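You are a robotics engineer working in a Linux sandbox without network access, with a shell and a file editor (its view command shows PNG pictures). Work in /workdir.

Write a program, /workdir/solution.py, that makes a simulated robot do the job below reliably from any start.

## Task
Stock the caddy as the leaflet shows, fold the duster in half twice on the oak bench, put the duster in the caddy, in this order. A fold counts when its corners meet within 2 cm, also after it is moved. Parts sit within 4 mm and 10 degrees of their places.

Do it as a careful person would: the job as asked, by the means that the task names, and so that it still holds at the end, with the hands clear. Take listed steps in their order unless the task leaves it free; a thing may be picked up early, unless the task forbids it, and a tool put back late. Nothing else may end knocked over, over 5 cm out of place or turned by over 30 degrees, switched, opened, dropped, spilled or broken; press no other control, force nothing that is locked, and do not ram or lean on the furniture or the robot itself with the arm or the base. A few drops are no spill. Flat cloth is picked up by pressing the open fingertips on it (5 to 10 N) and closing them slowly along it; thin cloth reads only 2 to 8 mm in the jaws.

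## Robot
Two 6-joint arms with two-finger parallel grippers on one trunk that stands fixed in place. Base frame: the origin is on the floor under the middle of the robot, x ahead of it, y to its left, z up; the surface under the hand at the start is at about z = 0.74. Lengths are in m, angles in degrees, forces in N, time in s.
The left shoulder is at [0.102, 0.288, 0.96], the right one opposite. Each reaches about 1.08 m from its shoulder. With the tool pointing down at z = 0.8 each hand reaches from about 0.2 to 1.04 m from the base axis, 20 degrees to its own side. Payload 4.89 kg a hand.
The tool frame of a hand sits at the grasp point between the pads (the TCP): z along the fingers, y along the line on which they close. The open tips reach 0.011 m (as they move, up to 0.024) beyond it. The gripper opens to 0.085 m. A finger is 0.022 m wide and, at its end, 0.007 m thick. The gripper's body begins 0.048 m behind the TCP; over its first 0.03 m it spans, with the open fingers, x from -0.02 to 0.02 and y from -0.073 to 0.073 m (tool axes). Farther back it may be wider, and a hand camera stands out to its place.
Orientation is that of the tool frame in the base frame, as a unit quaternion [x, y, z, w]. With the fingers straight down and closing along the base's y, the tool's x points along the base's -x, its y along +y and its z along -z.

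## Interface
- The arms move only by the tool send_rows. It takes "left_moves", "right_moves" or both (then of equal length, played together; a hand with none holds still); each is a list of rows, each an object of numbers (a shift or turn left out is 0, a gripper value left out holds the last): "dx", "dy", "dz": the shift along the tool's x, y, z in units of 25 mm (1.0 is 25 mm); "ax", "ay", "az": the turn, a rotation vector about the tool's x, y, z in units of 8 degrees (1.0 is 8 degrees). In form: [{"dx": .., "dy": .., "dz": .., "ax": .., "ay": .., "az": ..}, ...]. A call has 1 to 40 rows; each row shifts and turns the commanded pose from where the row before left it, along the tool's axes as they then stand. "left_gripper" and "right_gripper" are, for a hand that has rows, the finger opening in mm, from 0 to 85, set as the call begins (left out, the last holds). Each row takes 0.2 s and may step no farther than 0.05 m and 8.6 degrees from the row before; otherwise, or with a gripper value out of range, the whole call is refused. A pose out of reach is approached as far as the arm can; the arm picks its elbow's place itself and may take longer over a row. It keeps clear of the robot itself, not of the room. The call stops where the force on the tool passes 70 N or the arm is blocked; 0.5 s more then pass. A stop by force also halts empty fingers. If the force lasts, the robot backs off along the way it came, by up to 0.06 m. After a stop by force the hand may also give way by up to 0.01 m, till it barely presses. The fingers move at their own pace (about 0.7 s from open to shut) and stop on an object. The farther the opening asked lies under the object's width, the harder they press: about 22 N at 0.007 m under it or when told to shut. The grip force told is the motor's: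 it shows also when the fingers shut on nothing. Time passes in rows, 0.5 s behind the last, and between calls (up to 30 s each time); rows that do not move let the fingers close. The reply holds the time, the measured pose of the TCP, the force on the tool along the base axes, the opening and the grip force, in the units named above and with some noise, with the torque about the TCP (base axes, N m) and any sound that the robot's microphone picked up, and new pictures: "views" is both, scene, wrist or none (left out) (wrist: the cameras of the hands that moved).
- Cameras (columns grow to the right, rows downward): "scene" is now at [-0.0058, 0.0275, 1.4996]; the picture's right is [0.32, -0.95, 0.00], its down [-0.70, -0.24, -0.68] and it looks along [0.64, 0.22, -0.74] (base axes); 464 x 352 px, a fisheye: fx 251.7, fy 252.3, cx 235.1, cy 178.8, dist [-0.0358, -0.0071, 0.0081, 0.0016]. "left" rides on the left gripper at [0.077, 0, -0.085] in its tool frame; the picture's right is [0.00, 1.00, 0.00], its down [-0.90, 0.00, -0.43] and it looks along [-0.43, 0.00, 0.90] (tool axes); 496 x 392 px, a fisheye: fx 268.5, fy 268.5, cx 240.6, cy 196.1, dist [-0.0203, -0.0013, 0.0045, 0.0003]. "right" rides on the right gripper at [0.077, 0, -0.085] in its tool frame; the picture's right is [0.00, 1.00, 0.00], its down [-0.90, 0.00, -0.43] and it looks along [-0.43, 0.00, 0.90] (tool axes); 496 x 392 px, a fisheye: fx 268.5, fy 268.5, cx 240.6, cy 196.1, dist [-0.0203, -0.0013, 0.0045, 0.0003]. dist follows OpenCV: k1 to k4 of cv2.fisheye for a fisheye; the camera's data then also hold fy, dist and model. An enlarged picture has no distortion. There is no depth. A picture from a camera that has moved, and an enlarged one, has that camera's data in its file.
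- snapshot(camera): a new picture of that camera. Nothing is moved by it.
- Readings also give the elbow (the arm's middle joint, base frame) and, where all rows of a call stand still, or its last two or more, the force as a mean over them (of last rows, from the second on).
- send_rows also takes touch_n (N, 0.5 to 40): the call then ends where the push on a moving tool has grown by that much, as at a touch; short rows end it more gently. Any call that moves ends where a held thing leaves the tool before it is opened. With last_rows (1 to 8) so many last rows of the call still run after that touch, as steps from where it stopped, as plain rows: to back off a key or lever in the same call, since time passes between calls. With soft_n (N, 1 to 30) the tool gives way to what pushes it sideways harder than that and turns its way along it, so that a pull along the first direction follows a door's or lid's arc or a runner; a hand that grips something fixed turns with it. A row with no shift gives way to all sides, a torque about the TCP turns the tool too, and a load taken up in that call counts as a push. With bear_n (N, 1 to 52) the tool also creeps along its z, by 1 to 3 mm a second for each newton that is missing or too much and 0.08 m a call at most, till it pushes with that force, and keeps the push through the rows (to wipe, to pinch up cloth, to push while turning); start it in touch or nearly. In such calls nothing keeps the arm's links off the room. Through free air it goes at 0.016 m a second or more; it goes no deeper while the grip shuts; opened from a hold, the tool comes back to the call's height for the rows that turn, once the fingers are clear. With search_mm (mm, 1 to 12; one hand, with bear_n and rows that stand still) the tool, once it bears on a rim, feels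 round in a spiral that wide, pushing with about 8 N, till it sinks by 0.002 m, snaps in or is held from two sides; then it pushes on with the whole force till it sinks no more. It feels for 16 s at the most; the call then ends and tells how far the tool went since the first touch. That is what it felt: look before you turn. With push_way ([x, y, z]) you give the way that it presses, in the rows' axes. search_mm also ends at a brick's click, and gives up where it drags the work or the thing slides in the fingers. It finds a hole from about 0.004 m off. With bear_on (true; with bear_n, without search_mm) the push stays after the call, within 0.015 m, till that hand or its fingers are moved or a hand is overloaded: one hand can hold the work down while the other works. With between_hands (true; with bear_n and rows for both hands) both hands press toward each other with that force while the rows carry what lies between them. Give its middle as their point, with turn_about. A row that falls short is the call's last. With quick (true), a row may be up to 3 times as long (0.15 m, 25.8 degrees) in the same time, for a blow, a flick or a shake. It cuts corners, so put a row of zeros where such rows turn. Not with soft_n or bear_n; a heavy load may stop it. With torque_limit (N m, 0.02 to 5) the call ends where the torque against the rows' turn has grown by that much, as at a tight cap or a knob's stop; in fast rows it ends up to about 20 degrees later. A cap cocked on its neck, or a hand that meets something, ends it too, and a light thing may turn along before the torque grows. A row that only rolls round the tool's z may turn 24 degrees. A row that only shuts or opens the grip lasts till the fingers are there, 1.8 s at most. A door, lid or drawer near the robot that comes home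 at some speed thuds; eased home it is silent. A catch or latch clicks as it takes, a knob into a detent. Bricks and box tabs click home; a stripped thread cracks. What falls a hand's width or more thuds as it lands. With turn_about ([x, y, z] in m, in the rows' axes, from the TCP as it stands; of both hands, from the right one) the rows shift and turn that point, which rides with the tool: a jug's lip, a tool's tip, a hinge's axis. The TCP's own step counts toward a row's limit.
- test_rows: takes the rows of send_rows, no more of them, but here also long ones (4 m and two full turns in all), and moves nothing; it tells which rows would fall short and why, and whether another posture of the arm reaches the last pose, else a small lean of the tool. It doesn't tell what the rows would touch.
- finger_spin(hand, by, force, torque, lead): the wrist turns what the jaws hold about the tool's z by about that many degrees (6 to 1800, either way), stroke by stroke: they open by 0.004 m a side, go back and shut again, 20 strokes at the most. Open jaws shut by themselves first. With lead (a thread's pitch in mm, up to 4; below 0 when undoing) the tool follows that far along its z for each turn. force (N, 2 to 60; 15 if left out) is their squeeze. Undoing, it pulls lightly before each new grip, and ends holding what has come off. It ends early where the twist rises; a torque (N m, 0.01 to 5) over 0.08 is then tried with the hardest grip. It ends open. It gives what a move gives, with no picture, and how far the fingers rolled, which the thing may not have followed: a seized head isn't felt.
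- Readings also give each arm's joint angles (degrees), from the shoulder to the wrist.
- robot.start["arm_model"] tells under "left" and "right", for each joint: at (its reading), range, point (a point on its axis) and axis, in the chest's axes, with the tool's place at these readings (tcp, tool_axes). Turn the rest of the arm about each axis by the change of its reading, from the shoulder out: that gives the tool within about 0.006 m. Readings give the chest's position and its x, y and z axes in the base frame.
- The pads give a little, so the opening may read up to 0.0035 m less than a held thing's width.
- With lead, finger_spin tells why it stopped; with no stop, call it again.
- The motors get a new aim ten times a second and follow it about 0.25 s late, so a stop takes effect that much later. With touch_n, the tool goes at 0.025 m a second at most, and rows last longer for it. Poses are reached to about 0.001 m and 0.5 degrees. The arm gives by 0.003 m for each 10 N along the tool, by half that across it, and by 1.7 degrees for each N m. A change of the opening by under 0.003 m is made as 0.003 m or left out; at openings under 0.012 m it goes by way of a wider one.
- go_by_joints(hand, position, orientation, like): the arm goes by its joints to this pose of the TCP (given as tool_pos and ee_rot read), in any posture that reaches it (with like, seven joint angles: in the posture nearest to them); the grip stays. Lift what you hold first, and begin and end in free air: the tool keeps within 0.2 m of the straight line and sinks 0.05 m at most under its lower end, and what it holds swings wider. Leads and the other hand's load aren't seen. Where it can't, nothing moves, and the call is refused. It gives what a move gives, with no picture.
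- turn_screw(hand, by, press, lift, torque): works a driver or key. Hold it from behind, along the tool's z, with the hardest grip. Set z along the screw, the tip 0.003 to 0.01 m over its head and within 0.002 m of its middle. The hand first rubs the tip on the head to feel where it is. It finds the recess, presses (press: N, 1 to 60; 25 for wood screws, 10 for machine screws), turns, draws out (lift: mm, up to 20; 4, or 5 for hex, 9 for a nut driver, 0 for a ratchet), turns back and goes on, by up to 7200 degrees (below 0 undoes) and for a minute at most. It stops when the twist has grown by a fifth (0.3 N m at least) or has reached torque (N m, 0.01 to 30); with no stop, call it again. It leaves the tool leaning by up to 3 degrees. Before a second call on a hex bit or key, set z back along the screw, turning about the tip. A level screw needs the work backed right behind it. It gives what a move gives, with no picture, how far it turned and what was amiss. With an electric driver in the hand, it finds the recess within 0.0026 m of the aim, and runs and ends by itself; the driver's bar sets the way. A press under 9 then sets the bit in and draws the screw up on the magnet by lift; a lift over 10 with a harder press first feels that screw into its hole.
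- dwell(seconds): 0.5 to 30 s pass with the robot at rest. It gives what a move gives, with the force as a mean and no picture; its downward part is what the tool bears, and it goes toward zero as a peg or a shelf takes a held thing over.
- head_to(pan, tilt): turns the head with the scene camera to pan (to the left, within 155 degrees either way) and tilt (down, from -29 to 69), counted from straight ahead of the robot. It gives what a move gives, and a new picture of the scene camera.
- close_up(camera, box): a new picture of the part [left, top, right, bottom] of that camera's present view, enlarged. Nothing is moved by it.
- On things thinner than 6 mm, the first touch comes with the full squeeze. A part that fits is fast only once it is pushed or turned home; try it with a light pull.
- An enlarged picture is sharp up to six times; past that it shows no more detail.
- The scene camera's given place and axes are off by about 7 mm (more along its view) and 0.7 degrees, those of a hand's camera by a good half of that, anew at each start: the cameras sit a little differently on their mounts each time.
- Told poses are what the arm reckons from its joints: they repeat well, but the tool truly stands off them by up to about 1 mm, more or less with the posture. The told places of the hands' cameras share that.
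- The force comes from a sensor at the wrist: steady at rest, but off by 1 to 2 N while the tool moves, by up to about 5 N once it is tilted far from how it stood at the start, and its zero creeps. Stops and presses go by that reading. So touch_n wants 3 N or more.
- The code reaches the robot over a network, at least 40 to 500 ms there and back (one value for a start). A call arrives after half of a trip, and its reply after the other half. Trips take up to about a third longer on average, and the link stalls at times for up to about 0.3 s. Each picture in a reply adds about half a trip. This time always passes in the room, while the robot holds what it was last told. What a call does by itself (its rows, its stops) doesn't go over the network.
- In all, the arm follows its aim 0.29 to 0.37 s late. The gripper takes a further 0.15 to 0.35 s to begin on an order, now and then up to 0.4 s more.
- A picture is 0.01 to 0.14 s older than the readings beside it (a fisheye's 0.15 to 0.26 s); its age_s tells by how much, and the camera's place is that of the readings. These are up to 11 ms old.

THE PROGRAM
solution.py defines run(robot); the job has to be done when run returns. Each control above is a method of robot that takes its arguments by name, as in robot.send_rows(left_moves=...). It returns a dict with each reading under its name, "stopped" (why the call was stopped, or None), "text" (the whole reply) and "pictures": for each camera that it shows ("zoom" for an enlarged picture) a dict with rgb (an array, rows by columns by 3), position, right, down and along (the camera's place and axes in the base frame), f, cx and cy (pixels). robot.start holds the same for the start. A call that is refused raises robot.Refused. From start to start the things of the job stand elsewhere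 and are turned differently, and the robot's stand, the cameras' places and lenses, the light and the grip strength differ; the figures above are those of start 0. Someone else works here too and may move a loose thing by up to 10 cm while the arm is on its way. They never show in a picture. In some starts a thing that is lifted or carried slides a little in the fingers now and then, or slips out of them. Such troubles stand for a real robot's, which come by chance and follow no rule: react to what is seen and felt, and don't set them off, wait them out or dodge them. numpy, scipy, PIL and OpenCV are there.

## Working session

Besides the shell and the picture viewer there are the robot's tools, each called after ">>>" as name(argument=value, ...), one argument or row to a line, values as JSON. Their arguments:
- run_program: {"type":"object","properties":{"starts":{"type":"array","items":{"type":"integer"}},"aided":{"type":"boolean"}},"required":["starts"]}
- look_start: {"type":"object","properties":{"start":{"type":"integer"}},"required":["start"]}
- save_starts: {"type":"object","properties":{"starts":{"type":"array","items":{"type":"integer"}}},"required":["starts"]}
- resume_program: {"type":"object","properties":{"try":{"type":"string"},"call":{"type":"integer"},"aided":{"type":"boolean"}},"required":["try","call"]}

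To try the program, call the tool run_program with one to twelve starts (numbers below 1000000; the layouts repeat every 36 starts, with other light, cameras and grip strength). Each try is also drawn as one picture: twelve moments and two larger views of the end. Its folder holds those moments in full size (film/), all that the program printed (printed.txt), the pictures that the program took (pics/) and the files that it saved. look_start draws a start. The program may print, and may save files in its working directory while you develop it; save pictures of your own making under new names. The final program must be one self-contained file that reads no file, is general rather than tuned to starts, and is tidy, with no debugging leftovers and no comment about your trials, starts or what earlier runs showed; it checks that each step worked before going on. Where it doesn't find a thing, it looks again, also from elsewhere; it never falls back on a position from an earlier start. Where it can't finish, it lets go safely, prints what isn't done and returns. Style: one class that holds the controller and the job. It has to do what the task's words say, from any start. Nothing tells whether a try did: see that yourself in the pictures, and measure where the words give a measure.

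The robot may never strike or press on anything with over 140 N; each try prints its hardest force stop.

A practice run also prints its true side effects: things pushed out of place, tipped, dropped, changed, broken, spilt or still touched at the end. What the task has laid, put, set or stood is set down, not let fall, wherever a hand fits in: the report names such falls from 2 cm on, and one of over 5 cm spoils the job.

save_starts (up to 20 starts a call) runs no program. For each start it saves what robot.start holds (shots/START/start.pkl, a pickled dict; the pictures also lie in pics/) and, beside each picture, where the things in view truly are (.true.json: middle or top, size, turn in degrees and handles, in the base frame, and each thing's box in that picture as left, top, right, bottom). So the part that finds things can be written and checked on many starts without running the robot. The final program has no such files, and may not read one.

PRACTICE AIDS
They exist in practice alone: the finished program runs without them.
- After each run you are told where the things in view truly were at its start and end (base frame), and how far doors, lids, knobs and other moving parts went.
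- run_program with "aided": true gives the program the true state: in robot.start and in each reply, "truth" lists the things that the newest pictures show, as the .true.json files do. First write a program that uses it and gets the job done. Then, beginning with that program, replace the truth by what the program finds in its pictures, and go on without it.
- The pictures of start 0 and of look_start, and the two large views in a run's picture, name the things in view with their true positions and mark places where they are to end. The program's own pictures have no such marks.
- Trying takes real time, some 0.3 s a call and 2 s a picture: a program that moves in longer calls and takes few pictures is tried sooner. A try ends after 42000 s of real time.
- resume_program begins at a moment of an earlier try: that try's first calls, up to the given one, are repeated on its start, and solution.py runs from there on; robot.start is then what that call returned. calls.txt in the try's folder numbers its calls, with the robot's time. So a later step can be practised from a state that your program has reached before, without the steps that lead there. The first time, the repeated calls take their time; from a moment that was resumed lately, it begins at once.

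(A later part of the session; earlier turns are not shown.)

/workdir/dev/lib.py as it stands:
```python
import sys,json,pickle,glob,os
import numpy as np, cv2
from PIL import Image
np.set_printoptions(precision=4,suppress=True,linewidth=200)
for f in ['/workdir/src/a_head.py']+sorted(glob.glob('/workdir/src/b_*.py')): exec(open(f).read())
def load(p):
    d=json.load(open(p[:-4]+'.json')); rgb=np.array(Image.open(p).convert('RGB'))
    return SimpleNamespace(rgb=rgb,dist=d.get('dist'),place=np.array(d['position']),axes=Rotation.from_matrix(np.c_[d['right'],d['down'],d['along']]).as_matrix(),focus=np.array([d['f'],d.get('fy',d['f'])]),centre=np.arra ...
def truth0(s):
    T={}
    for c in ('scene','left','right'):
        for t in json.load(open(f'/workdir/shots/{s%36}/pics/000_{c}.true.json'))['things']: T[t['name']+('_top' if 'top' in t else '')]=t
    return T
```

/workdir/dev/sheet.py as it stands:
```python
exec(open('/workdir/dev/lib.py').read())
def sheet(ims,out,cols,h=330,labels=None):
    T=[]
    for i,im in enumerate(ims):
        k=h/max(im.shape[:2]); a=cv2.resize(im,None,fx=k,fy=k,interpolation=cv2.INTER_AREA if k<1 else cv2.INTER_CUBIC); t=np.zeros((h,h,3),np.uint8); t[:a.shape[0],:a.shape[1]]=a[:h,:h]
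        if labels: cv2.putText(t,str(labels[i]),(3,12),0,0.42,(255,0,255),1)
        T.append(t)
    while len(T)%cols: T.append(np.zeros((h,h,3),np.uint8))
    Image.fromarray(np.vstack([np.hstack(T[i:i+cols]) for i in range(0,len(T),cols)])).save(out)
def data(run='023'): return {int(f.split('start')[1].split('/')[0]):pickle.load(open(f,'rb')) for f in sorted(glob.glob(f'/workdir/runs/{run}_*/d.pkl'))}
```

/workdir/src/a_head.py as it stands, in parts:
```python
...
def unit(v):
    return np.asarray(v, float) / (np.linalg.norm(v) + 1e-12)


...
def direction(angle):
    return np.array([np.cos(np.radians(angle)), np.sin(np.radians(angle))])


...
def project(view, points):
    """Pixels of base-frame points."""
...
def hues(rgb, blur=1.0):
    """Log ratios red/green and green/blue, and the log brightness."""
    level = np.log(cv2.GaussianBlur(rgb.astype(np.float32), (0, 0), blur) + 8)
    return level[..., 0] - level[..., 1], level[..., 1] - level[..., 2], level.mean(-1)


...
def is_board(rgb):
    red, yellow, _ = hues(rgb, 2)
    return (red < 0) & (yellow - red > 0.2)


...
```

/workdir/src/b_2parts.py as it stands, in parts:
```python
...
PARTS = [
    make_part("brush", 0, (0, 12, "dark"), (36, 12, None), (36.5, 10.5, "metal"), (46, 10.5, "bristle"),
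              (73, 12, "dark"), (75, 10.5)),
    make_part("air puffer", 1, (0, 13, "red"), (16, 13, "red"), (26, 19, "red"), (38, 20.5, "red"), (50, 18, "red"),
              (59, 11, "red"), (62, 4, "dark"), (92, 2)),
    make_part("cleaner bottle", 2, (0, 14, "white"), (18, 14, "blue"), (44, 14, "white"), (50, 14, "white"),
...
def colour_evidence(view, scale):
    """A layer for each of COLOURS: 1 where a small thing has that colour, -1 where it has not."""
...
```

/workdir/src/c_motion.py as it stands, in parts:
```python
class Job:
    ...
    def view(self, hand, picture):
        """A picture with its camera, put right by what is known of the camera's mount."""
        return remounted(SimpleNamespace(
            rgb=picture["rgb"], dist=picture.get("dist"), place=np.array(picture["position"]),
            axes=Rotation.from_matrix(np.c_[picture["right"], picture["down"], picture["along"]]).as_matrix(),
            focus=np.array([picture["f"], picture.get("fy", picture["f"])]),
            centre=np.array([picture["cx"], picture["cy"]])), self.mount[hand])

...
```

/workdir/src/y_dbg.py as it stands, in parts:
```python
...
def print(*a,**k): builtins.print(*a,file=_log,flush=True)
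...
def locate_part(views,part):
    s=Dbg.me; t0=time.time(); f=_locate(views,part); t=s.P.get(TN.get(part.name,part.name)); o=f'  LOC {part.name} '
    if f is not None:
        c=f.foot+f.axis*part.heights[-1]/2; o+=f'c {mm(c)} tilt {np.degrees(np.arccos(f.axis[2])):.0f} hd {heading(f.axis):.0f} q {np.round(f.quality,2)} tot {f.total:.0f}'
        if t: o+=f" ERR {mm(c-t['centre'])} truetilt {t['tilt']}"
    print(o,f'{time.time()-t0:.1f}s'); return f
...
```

```bash
cd /workdir && cut -c1-210 runs/024_start38/log.txt | head -70; echo; cut -c1-210 runs/024_start49/log.txt | head -40
```

```text
CADDY [ 0.605 -0.273  0.   ] [0.598, -0.275, 0.755] t 7 real 6 c 3 w 1
CAL right True [-2.2, -4.9, -4.8] [0.22 0.   0.02] caddy [ 0.597  -0.2739 -0.2156] [0.598, -0.275, 0.755] t 24 real 20 c 11 w 5
CAL left True [-0.6, -1.6, 0.3] [-0.14  0.35  0.07] caddy [ 0.5977 -0.2746 -0.0677] [0.598, -0.275, 0.755] t 49 real 39 c 20 w 9
MAP edge-caddy -0.1895 work [0.5732 0.063  0.74  ] board [0.5947 0.3654] [0.598, 0.365, 0.744] t 56 real 45 c 24 w 11
SCAN left [0.5932 0.343 ] 0.22 t 56 real 45 c 24 w 11
  LOC brush c [522.9, 292.5, 783.8] tilt 0 hd 0 q [0.78 0.5 ] tot 1850 ERR [-1.1, 1.5, -2.2] truetilt 0 0.4s
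  LOC air puffer c [648.6, 345.0, 796.2] tilt 0 hd 0 q [0.68 0.71] tot 2192 ERR [-0.4, 0.0, 1.2] truetilt 0 0.3s
  LOC cleaner bottle c [655.1, 254.0, 754.0] tilt 96 hd -89 q [0.49 0.66] tot 1947 ERR [-0.9, 0.0, -0.0] truetilt 90 0.3s
  LOC swab tube c [482.5, 337.5, 783.2] tilt 0 hd 0 q [0.19 0.32] tot 601 ERR [-0.5, 0.5, 0.2] truetilt 0 0.2s
SCAN right [0.5229 0.2925] 0.075 t 64 real 53 c 28 w 13
SHORT c 30 {'right': [-0.016, -0.088, 0.009]}
  LOC brush c [524.3, 291.8, 781.5] tilt 0 hd 0 q [0.5 0.4] tot 1045 ERR [0.3, 0.8, -4.5] truetilt 0 0.5s
PICK brush ('right', 0, np.float64(0.001), 0.024, array([ 0.525,  0.291,  0.795, 45.134,  0.08 ,  0.405])) t 89 real 71 c 38 w 16
   truth: stubby brush [0.525, 0.289, 0.903] tilt 1 yaw 0.0 c 39
   truth: stubby brush [0.734, -0.198, 0.907] tilt 5 yaw -45.0 c 40
   truth: stubby brush [0.699, -0.199, 0.833] tilt 1 yaw -38.0 c 42
   truth: stubby brush [0.699, -0.199, 0.805] tilt 1 yaw -38.0 c 43
   truth: stubby brush [0.693, -0.198, 0.792] tilt 0 yaw -39.0 c 44
   truth: caddy [0.591, -0.275, 0.755] tilt 0 yaw -90.0 c 44
SEARCH time_s: 119.3 left_tool_pos: [0.4216, 0.5513, 1.0209] left_ee_rot: [0.003, 1.0, 0.002, -0.001] left_wrist_force: [-0.2, 0.3, -0.3] left_mean force: [-0.5, 0.45, -0.19] left_torque: [-0.04, -0.03, -0.01] 
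RELEASE right [ 0.6937 -0.1975  0.7976  7.1098 -0.0142  0.2288] [-2.6, -4.0, 7.3] 0.024 t 119 real 111 c 44 w 17
INSERT brush True t 123 real 114 c 46 w 17
CADDY [ 0.5887 -0.2756  0.    ] [0.591, -0.275, 0.755] t 126 real 118 c 48 w 18
seated brush 0.71
seated air puffer -1.0
seated cleaner bottle -0.5
seated swab tube -0.32
SCAN right [ 0.6993 -0.1982] 0.075 t 126 real 118 c 48 w 18
  LOC brush c [692.2, -197.1, 788.8] tilt 0 hd 0 q [0.68 0.66] tot 1811 ERR [-0.8, 0.9, -2.2] truetilt 0 0.7s
PICK brush ('right', 0, np.float64(0.0002), 0.024, array([ 0.693, -0.197,  0.802,  7.11 ,  0.021, -0.343])) t 145 real 133 c 57 w 21
   truth: stubby brush [0.692, -0.197, 0.902] tilt 1 yaw -39.0 c 58
   truth: stubby brush [0.724, -0.199, 0.909] tilt 4 yaw -46.0 c 59
   truth: stubby brush [0.692, -0.198, 0.831] tilt 1 yaw -39.0 c 61
   truth: stubby brush [0.692, -0.198, 0.792] tilt 1 yaw -39.0 c 62
RELEASE right [ 0.6916 -0.1975  0.8012  6.7666 -0.0068  0.1144] [-0.6, 0.5, 0.0] 0.024 t 155 real 145 c 62 w 22
INSERT brush True t 158 real 147 c 64 w 22
CADDY [ 0.5897 -0.2746  0.    ] [0.59, -0.274, 0.755] t 161 real 151 c 66 w 23
seated brush 0.69
seated air puffer -1.0
seated cleaner bottle -0.49
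seated swab tube -0.39
SCAN right [ 0.6915 -0.1971] 0.075 t 161 real 151 c 66 w 23
  LOC brush c [691.4, -197.6, 789.1] tilt 0 hd 0 q [0.67 0.61] tot 1703 ERR [-0.6, 0.4, -1.9] truetilt 0 0.6s
PICK brush ('right', 0, np.float64(-0.0), 0.024, array([ 0.691, -0.198,  0.802,  6.767,  0.236, -0.101])) t 180 real 166 c 75 w 26
   truth: stubby brush [0.692, -0.198, 0.902] tilt 1 yaw -38.0 c 76
   truth: stubby brush [0.726, -0.199, 0.908] tilt 4 yaw -45.0 c 77
   truth: stubby brush [0.691, -0.197, 0.83] tilt 1 yaw 7.0 c 79
   truth: stubby brush [0.691, -0.197, 0.792] tilt 0 yaw 7.0 c 80
RELEASE right [ 0.6908 -0.1971  0.8013 51.9514  0.103   0.0502] [-0.3, 0.1, 0.1] 0.024 t 191 real 177 c 80 w 27
INSERT brush True t 194 real 180 c 82 w 27
CADDY [ 0.5887 -0.2756  0.    ] [0.59, -0.274, 0.755] t 198 real 184 c 84 w 28
seated brush 0.68
seated air puffer -1.0
seated cleaner bottle -0.51
seated swab tube -0.36
SCAN right [ 0.6915 -0.1974] 0.075 t 198 real 184 c 84 w 28
  LOC brush c [691.0, -196.6, 788.8] tilt 0 hd 0 q [0.67 0.64] tot 1736 ERR [-0.0, 0.4, -2.2] truetilt 0 0.7s
PICK brush ('right', 0, np.float64(-0.0002), 0.024, array([ 0.69 , -0.196,  0.801,  7.339,  0.229,  0.015])) t 216 real 200 c 93 w 31
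   truth: stubby brush [0.691, -0.197, 0.902] tilt 0 yaw 7.0 c 94
   truth: stubby brush [0.725, -0.199, 0.909] tilt 4 yaw 0.0 c 95
   truth: stubby brush [0.692, -0.197, 0.83] tilt 0 yaw 7.0 c 97
   truth: stubby brush [0.692, -0.197, 0.792] tilt 0 yaw 7.0 c 98
RELEASE right [ 0.6911 -0.1972  0.8009  6.9954 -0.2358  0.1004] [-0.8, 0.4, 0.8] 0.024 t 227 real 210 c 98 w 32
INSERT brush True t 230 real 212 c 100 w 32
CADDY [ 0.5877 -0.2746  0.    ] [0.59, -0.274, 0.755] t 233 real 215 c 102 w 33
seated brush 0.65
seated air puffer -1.0
seated cleaner bottle -0.52
seated swab tube -0.31
SCAN right [ 0.6907 -0.1969] 0.075 t 233 real 215 c 102 w 33

CADDY [ 0.541 -0.381  0.   ] [0.548, -0.375, 0.755] t 6 real 6 c 3 w 1
CAL right True [3.1, 2.3, 8.6] [-0.08  0.06  0.06] caddy [ 0.548  -0.3738 -0.1192] [0.548, -0.375, 0.755] t 23 real 20 c 11 w 5
CAL left True [1.8, -6.1, -0.7] [-0.09  0.    0.11] caddy [ 0.5496 -0.3742  0.0553] [0.548, -0.375, 0.755] t 46 real 41 c 20 w 9
MAP edge-caddy -0.1885 work [ 0.5261 -0.0376  0.74  ] board [0.5166 0.2658] [0.548, 0.265, 0.744] t 54 real 48 c 24 w 11
SCAN left [0.5461 0.2424] 0.22 t 54 real 48 c 24 w 11
  LOC brush c [538.3, 246.4, 785.4] tilt 0 hd 0 q [0.69 0.65] tot 1703 ERR [1.3, 2.4, -0.6] truetilt 0 0.3s
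  LOC air puffer c [498.5, 120.2, 758.7] tilt 90 hd -84 q [0.82 0.83] tot 4350 ERR [1.5, 1.2, -2.3] truetilt 80 0.3s
  LOC cleaner bottle c [430.8, 314.4, 787.3] tilt 0 hd 0 q [0.39 0.69] tot 2010 ERR [0.8, 1.4, 2.3] truetilt 0 0.3s
  LOC swab tube c [386.1, 249.5, 745.8] tilt 78 hd -179 q [0.08 0.31] tot 839 ERR [-0.9, 2.5, -3.2] truetilt 89 0.2s
SCAN right [0.5383 0.2464] 0.075 t 61 real 56 c 28 w 13
SHORT c 30 {'right': [-0.012, -0.056, 0.004]}
  LOC brush c [537.4, 245.2, 784.8] tilt 0 hd 0 q [0.69 0.57] tot 1466 ERR [0.4, 1.2, -1.2] truetilt 0 0.5s
PICK brush ('right', 0, np.float64(0.0001), 0.0236, array([ 0.537,  0.245,  0.797, 42.091,  0.09 ,  0.403])) t 86 real 78 c 38 w 16
   truth: stubby brush [0.537, 0.244, 0.901] tilt 0 yaw -151.0 c 39
   truth: stubby brush [0.682, -0.299, 0.908] tilt 4 yaw 167.0 c 40
   truth: stubby brush [0.649, -0.297, 0.829] tilt 0 yaw 167.0 c 42
   truth: stubby brush [0.65, -0.298, 0.805] tilt 0 yaw 167.0 c 43
   truth: stubby brush [0.644, -0.298, 0.792] tilt 0 yaw 168.0 c 44
   truth: caddy [0.541, -0.374, 0.755] tilt 0 yaw -90.0 c 44
SEARCH time_s: 115.2 left_tool_pos: [0.4189, 0.5498, 1.0206] left_ee_rot: [-0.001, 1.0, 0.001, 0.0] left_wrist_force: [0.3, -0.7, 0.2] left_mean force: [0.42, -0.69, 0.2] left_torque: [0.1, 0.05, 0.0] left_grip
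RELEASE right [ 0.644  -0.2979  0.802  -0.1146 -0.3437  0.1149] [1.1, -4.8, 9.2] 0.0236 t 115 real 119 c 44 w 17
INSERT brush True t 119 real 122 c 46 w 17
CADDY [ 0.5406 -0.3752  0.    ] [0.541, -0.374, 0.755] t 122 real 126 c 48 w 18
seated brush 0.69
seated air puffer -1.0
seated cleaner bottle -0.5
seated swab tube -0.26
SCAN right [ 0.6501 -0.2978] 0.075 t 122 real 126 c 48 w 18
  LOC brush c [643.9, -297.1, 789.3] tilt 0 hd 0 q [0.72 0.67] tot 1887 ERR [0.9, 0.9, -1.7] truetilt 0 0.7s
PICK brush ('right', 0, np.float64(0.0001), 0.0236, array([ 0.644, -0.297,  0.802, -0.229,  0.115,  0.114])) t 139 real 143 c 57 w 21
   truth: stubby brush [0.643, -0.297, 0.902] tilt 1 yaw 169.0 c 58
   truth: stubby brush [0.676, -0.299, 0.908] tilt 4 yaw 169.0 c 59
   truth: stubby brush [0.643, -0.297, 0.83] tilt 1 yaw 169.0 c 61
   truth: stubby brush [0.644, -0.297, 0.792] tilt 1 yaw 169.0 c 62
RELEASE right [ 0.644  -0.2975  0.8019 -0.1146  0.1147  0.1145] [1.1, 0.6, 1.2] 0.0236 t 149 real 154 c 62 w 22
INSERT brush True t 152 real 157 c 64 w 22
CADDY [ 0.5396 -0.3742  0.    ] [0.541, -0.373, 0.755] t 155 real 161 c 66 w 23
seated brush 0.68
seated air puffer -1.0
seated cleaner bottle -0.52
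```

```bash
cd /workdir && cat >> dev/sheet.py <<'E'
def views(pat):
    out=[]
    for f in sorted(glob.glob(f'/workdir/runs/{pat}/w*.pkl')):
        d=pickle.load(open(f,'rb')); v=SimpleNamespace(**d['view']); v.rgb=cv2.imdecode(v.rgb,1); d['view']=v; d['file']=f.split('runs/')[1][:-4]; out.append(d)
    return out
TN={'brush':'stubby brush'}
def drawn_mask(view,part,foot,axis):
    side = unit(np.cross(axis, [0.6, 0.3, 0.7])); circle = direction(np.arange(0, 360, 22.5)).T @ [side, np.cross(axis, side)]
    pixels = np.int32(project(view, foot + part.heights[:, None, None] * axis + part.radii[:, None, None] * circle)*16); drawn=np.zeros(view.rgb.shape[:2],np.uint8)
    for band in np.argsort(-np.abs(part.middles - (view.place - foot) @ axis)): cv2.fillConvexPoly(drawn, cv2.convexHull(pixels[band:band + 2].reshape(-1, 2)), band+1, shift=4)
    return drawn
def overlay(view,part,foot,axis,size=0.12,rgb=None):
    m=drawn_mask(view,part,foot,axis); c=foot+0.04*axis; px=project(view,c); k=view.focus[0]/((c-view.place)@view.axes[:,2]); z=300/(size*k)
    M=np.array([[z,0,150-z*px[0]],[0,z,150-z*px[1]]]); im=cv2.warpAffine(view.rgb if rgb is None else rgb,M,(300,300),flags=cv2.INTER_CUBIC)
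    w=SimpleNamespace(**dict(vars(view),rgb=im,focus=view.focus*z,centre=view.centre*z+M[:,2])); m=drawn_mask(w,part,foot,axis)
    e=cv2.morphologyEx(m,cv2.MORPH_GRADIENT,np.ones((2,2)))>0; im=im.copy(); im[e]=im[e]*0.5+np.array([127,127,0]); return im
E
cat > /tmp/h.py <<'E'
exec(open('/workdir/dev/sheet.py').read())
ims=[]
for r in ('024_start38','024_start44','024_start49'):
    V=views(r)
    for d in V[11:13]:
        v=d['view']; red,yel,li=hues(v.rgb,0.8); v.evidence=colour_evidence(v,v.scale)
    for p in PARTS:
        f=locate_part([d['view'] for d in V[11:13]],p)
        for d in V[11:13]:
            v=d['view']; ims.append(overlay(v,p,f.foot,f.axis))
            if p.name=='swab tube':
                red,yel,li=hues(v.rgb,0.8); m=drawn_mask(v,p,f.foot,f.axis); b=is_board(v.rgb)&(m==0)
                print(r,'tube red',np.percentile(red[m==1],[10,50,90]),'yel',np.percentile(yel[m==1],[10,50,90]),'board red',np.percentile(red[b],[1,50,90]),'yel',np.percentile(yel[b],[10,50,99]))
sheet(ims,'/tmp/m.png',8,225)
E
python3 /tmp/h.py; grep -E "PICK|RELEASE|SHORT|STOP|TROUB|TEST" runs/024_start44/log.txt | cut -c1-200 | sed -n '1,8p;24,50p'
```

```text
PICK brush ('left', 0, np.float64(0.0008), 0.0241, array([ 0.529,  0.537,  0.798, 26.015,  0.077, -0.335])) t 81 real 73 c 37 w 16
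RELEASE left [  0.4789   0.2313   0.7886 -11.9341  -0.318    0.2636] [0.2, 0.2, 0.9] 0.0241 t 89 real 81 c 40 w 16
SHORT c 44 {'right': [-0.002, -0.017, 0.001]}
PICK brush ('right', 0, np.float64(0.0005), 0.0234, array([ 0.478,  0.232,  0.787, 44.922, -0.15 ,  0.062])) t 116 real 103 c 52 w 19
RELEASE right [ 0.6504 -0.0981  0.8006 47.0291  0.0136  0.2559] [0.7, 0.2, 1.4] 0.0234 t 128 real 116 c 57 w 20
PICK brush ('right', 0, np.float64(-0.0002), 0.0234, array([ 0.651, -0.099,  0.801, 47.285,  0.046, -0.105])) t 155 real 138 c 70 w 24
RELEASE right [ 0.6511 -0.0985  0.8014 46.7733  0.0455 -0.1052] [0.4, 0.1, 1.1] 0.0234 t 167 real 152 c 75 w 25
PICK brush ('right', 0, np.float64(0.0002), 0.0241, array([ 0.652, -0.099,  0.801, 32.158, -0.063,  0.22 ])) t 192 real 173 c 88 w 29
RELEASE right [ 0.6524 -0.0884  0.8009 32.1583  0.3303  0.0952] [-4.8, -1.4, 6.5] 0.0241 t 500 real 476 c 222 w 65
PICK air puffer ('left', 40, np.float64(0.0128), 0.0339, array([  0.573,   0.333,   0.77 , -78.928,   7.336, -37.188])) t 532 real 507 c 236 w 69
RELEASE left [  0.4707   0.2335   0.7917 -12.2223 -39.4392   8.3381] [-0.4, 0.5, 0.6] 0.0339 t 540 real 518 c 239 w 69
SHORT c 241 {'left': [0.005, -0.002, -0.007]}
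SHORT c 242 {'left': [0.008, -0.308, -0.177]}
SHORT c 243 {'right': [-0.002, -0.016, 0.001]}
SHORT c 245 {'left': [0.008, -0.308, -0.177]}
SHORT c 248 {'left': [0.008, -0.308, -0.177]}
RELEASE right [ 0.4773  0.2323  0.85   44.9224  0.1497 -0.0621] [0.4, -0.4, -1.0] 0.0595 t 564 real 540 c 252 w 72
PICK air puffer None t 567 real 542 c 254 w 72
SHORT c 255 {'left': [0.008, -0.308, -0.174]}
SHORT c 256 {'right': [-0.003, -0.008, -0.001]}
SHORT c 258 {'left': [0.008, -0.308, -0.173]}
SHORT c 261 {'left': [0.008, -0.308, -0.173]}
RELEASE right [ 0.4775  0.2317  0.8523 45.0282 -0.0439  0.1058] [-0.3, -1.4, -1.6] 0.0595 t 584 real 558 c 264 w 74
PICK air puffer None t 588 real 560 c 266 w 74
SHORT c 267 {'left': [0.008, -0.308, -0.173]}
SHORT c 268 {'right': [-0.003, -0.008, -0.001]}
SHORT c 270 {'left': [0.007, -0.308, -0.172]}
SHORT c 273 {'left': [0.007, -0.308, -0.172]}
RELEASE right [ 0.4767  0.2322  0.8535 45.178  -0.1676 -0.1939] [0.2, -1.1, -0.7] 0.0588 t 605 real 575 c 276 w 76
PICK air puffer None t 608 real 577 c 278 w 76
SHORT c 279 {'left': [0.007, -0.307, -0.172]}
SHORT c 280 {'right': [-0.003, -0.008, -0.001]}
SHORT c 282 {'left': [0.007, -0.307, -0.172]}
SHORT c 285 {'left': [0.007, -0.307, -0.172]}
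RELEASE right [ 0.4771  0.2328  0.8534 45.0282  0.2374 -0.2736] [1.0, -1.5, -0.5] 0.0592 t 626 real 592 c 288 w 78Traceback (most recent call last):
  File "/tmp/h.py", line 10, in <module>
    v=d['view']; ims.append(overlay(v,p,f.foot,f.axis))
                            ~~~~~~~^^^^^^^^^^^^^^^^^^^
  File "<string>", line 23, in overlay
  File "<string>", line 20, in drawn_mask
cv2.error: OpenCV(4.12.0) :-1: error: (-5:Bad argument) in function 'fillConvexPoly'
> Overload resolution failed:
>  - Scalar value for argument 'color' is not numeric
>  - Scalar value for argument 'color' is not numeric
```

View /tmp/m.png

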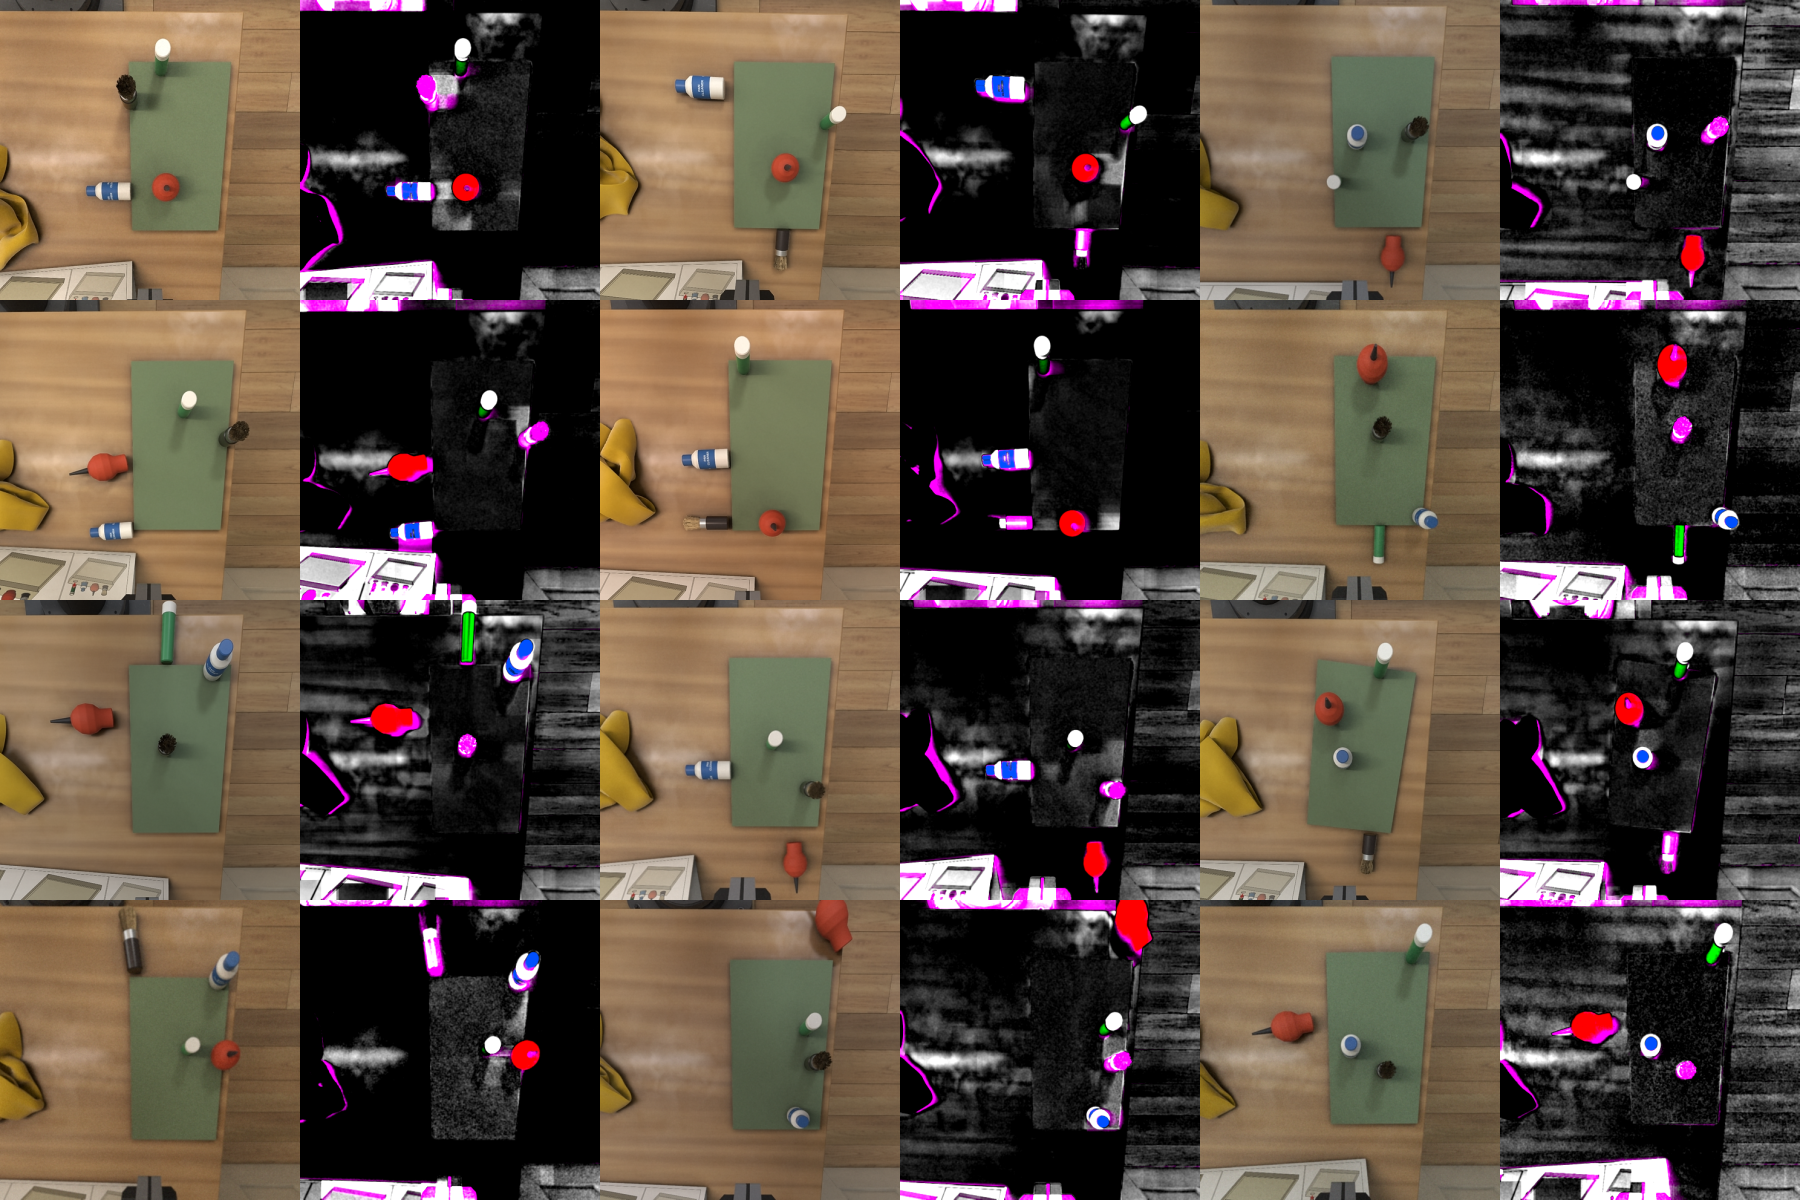

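```bash
cd /workdir && sed -i 's/, band+1, shift=4)/, int(band+1), shift=4)/' dev/sheet.py && python3 /tmp/h.py; sed -n '236,246p' runs/024_start44/calls.txt | cut -c1-250; ls runs/024_start44/film
```

```text
024_start38 tube red [-0.4643 -0.2937 -0.091 ] yel [0.3494 0.4777 0.5088] board red [-0.1036 -0.0711 -0.0579] yel [0.2885 0.3024 0.3305]
024_start38 tube red [-0.5105 -0.3652 -0.1403] yel [0.3571 0.4696 0.4951] board red [-0.0986 -0.0779 -0.0622] yel [0.2776 0.29   0.3161]
024_start44 tube red [-0.5356 -0.4361 -0.1789] yel [0.3202 0.4488 0.4746] board red [-0.1139 -0.0923 -0.0827] yel [0.2881 0.2994 0.3178]
024_start44 tube red [-0.6294 -0.5475 -0.239 ] yel [0.3472 0.4632 0.4959] board red [-0.1104 -0.0962 -0.0875] yel [0.2836 0.2941 0.312 ]
024_start49 tube red [-0.5946 -0.382   0.1088] yel [0.2487 0.3523 0.3873] board red [-0.1562 -0.1214 -0.1113] yel [0.2303 0.2391 0.2656]
024_start49 tube red [-0.6446 -0.4664 -0.2364] yel [0.2889 0.3512 0.3994] board red [-0.1411 -0.1257 -0.1134] yel [0.2202 0.2334 0.2664]
236 531.5 s send_rows
237 531.8 s test_rows
238 537.7 s send_rows
239 540.2 s send_rows
240 542.3 s send_rows
241 543.9 s send_rows
242 545.0 s send_rows
243 550.0 s send_rows
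244 550.3 s close_up
245 551.6 s send_rows
246 554.6 s send_rows
00_0s.png
01_34s.png
02_58s.png
03_100s.png
04_132s.png
05_167s.png
06_215s.png
07_272s.png
08_355s.png
09_500s.png
10_620s.png
11_736s.png
```

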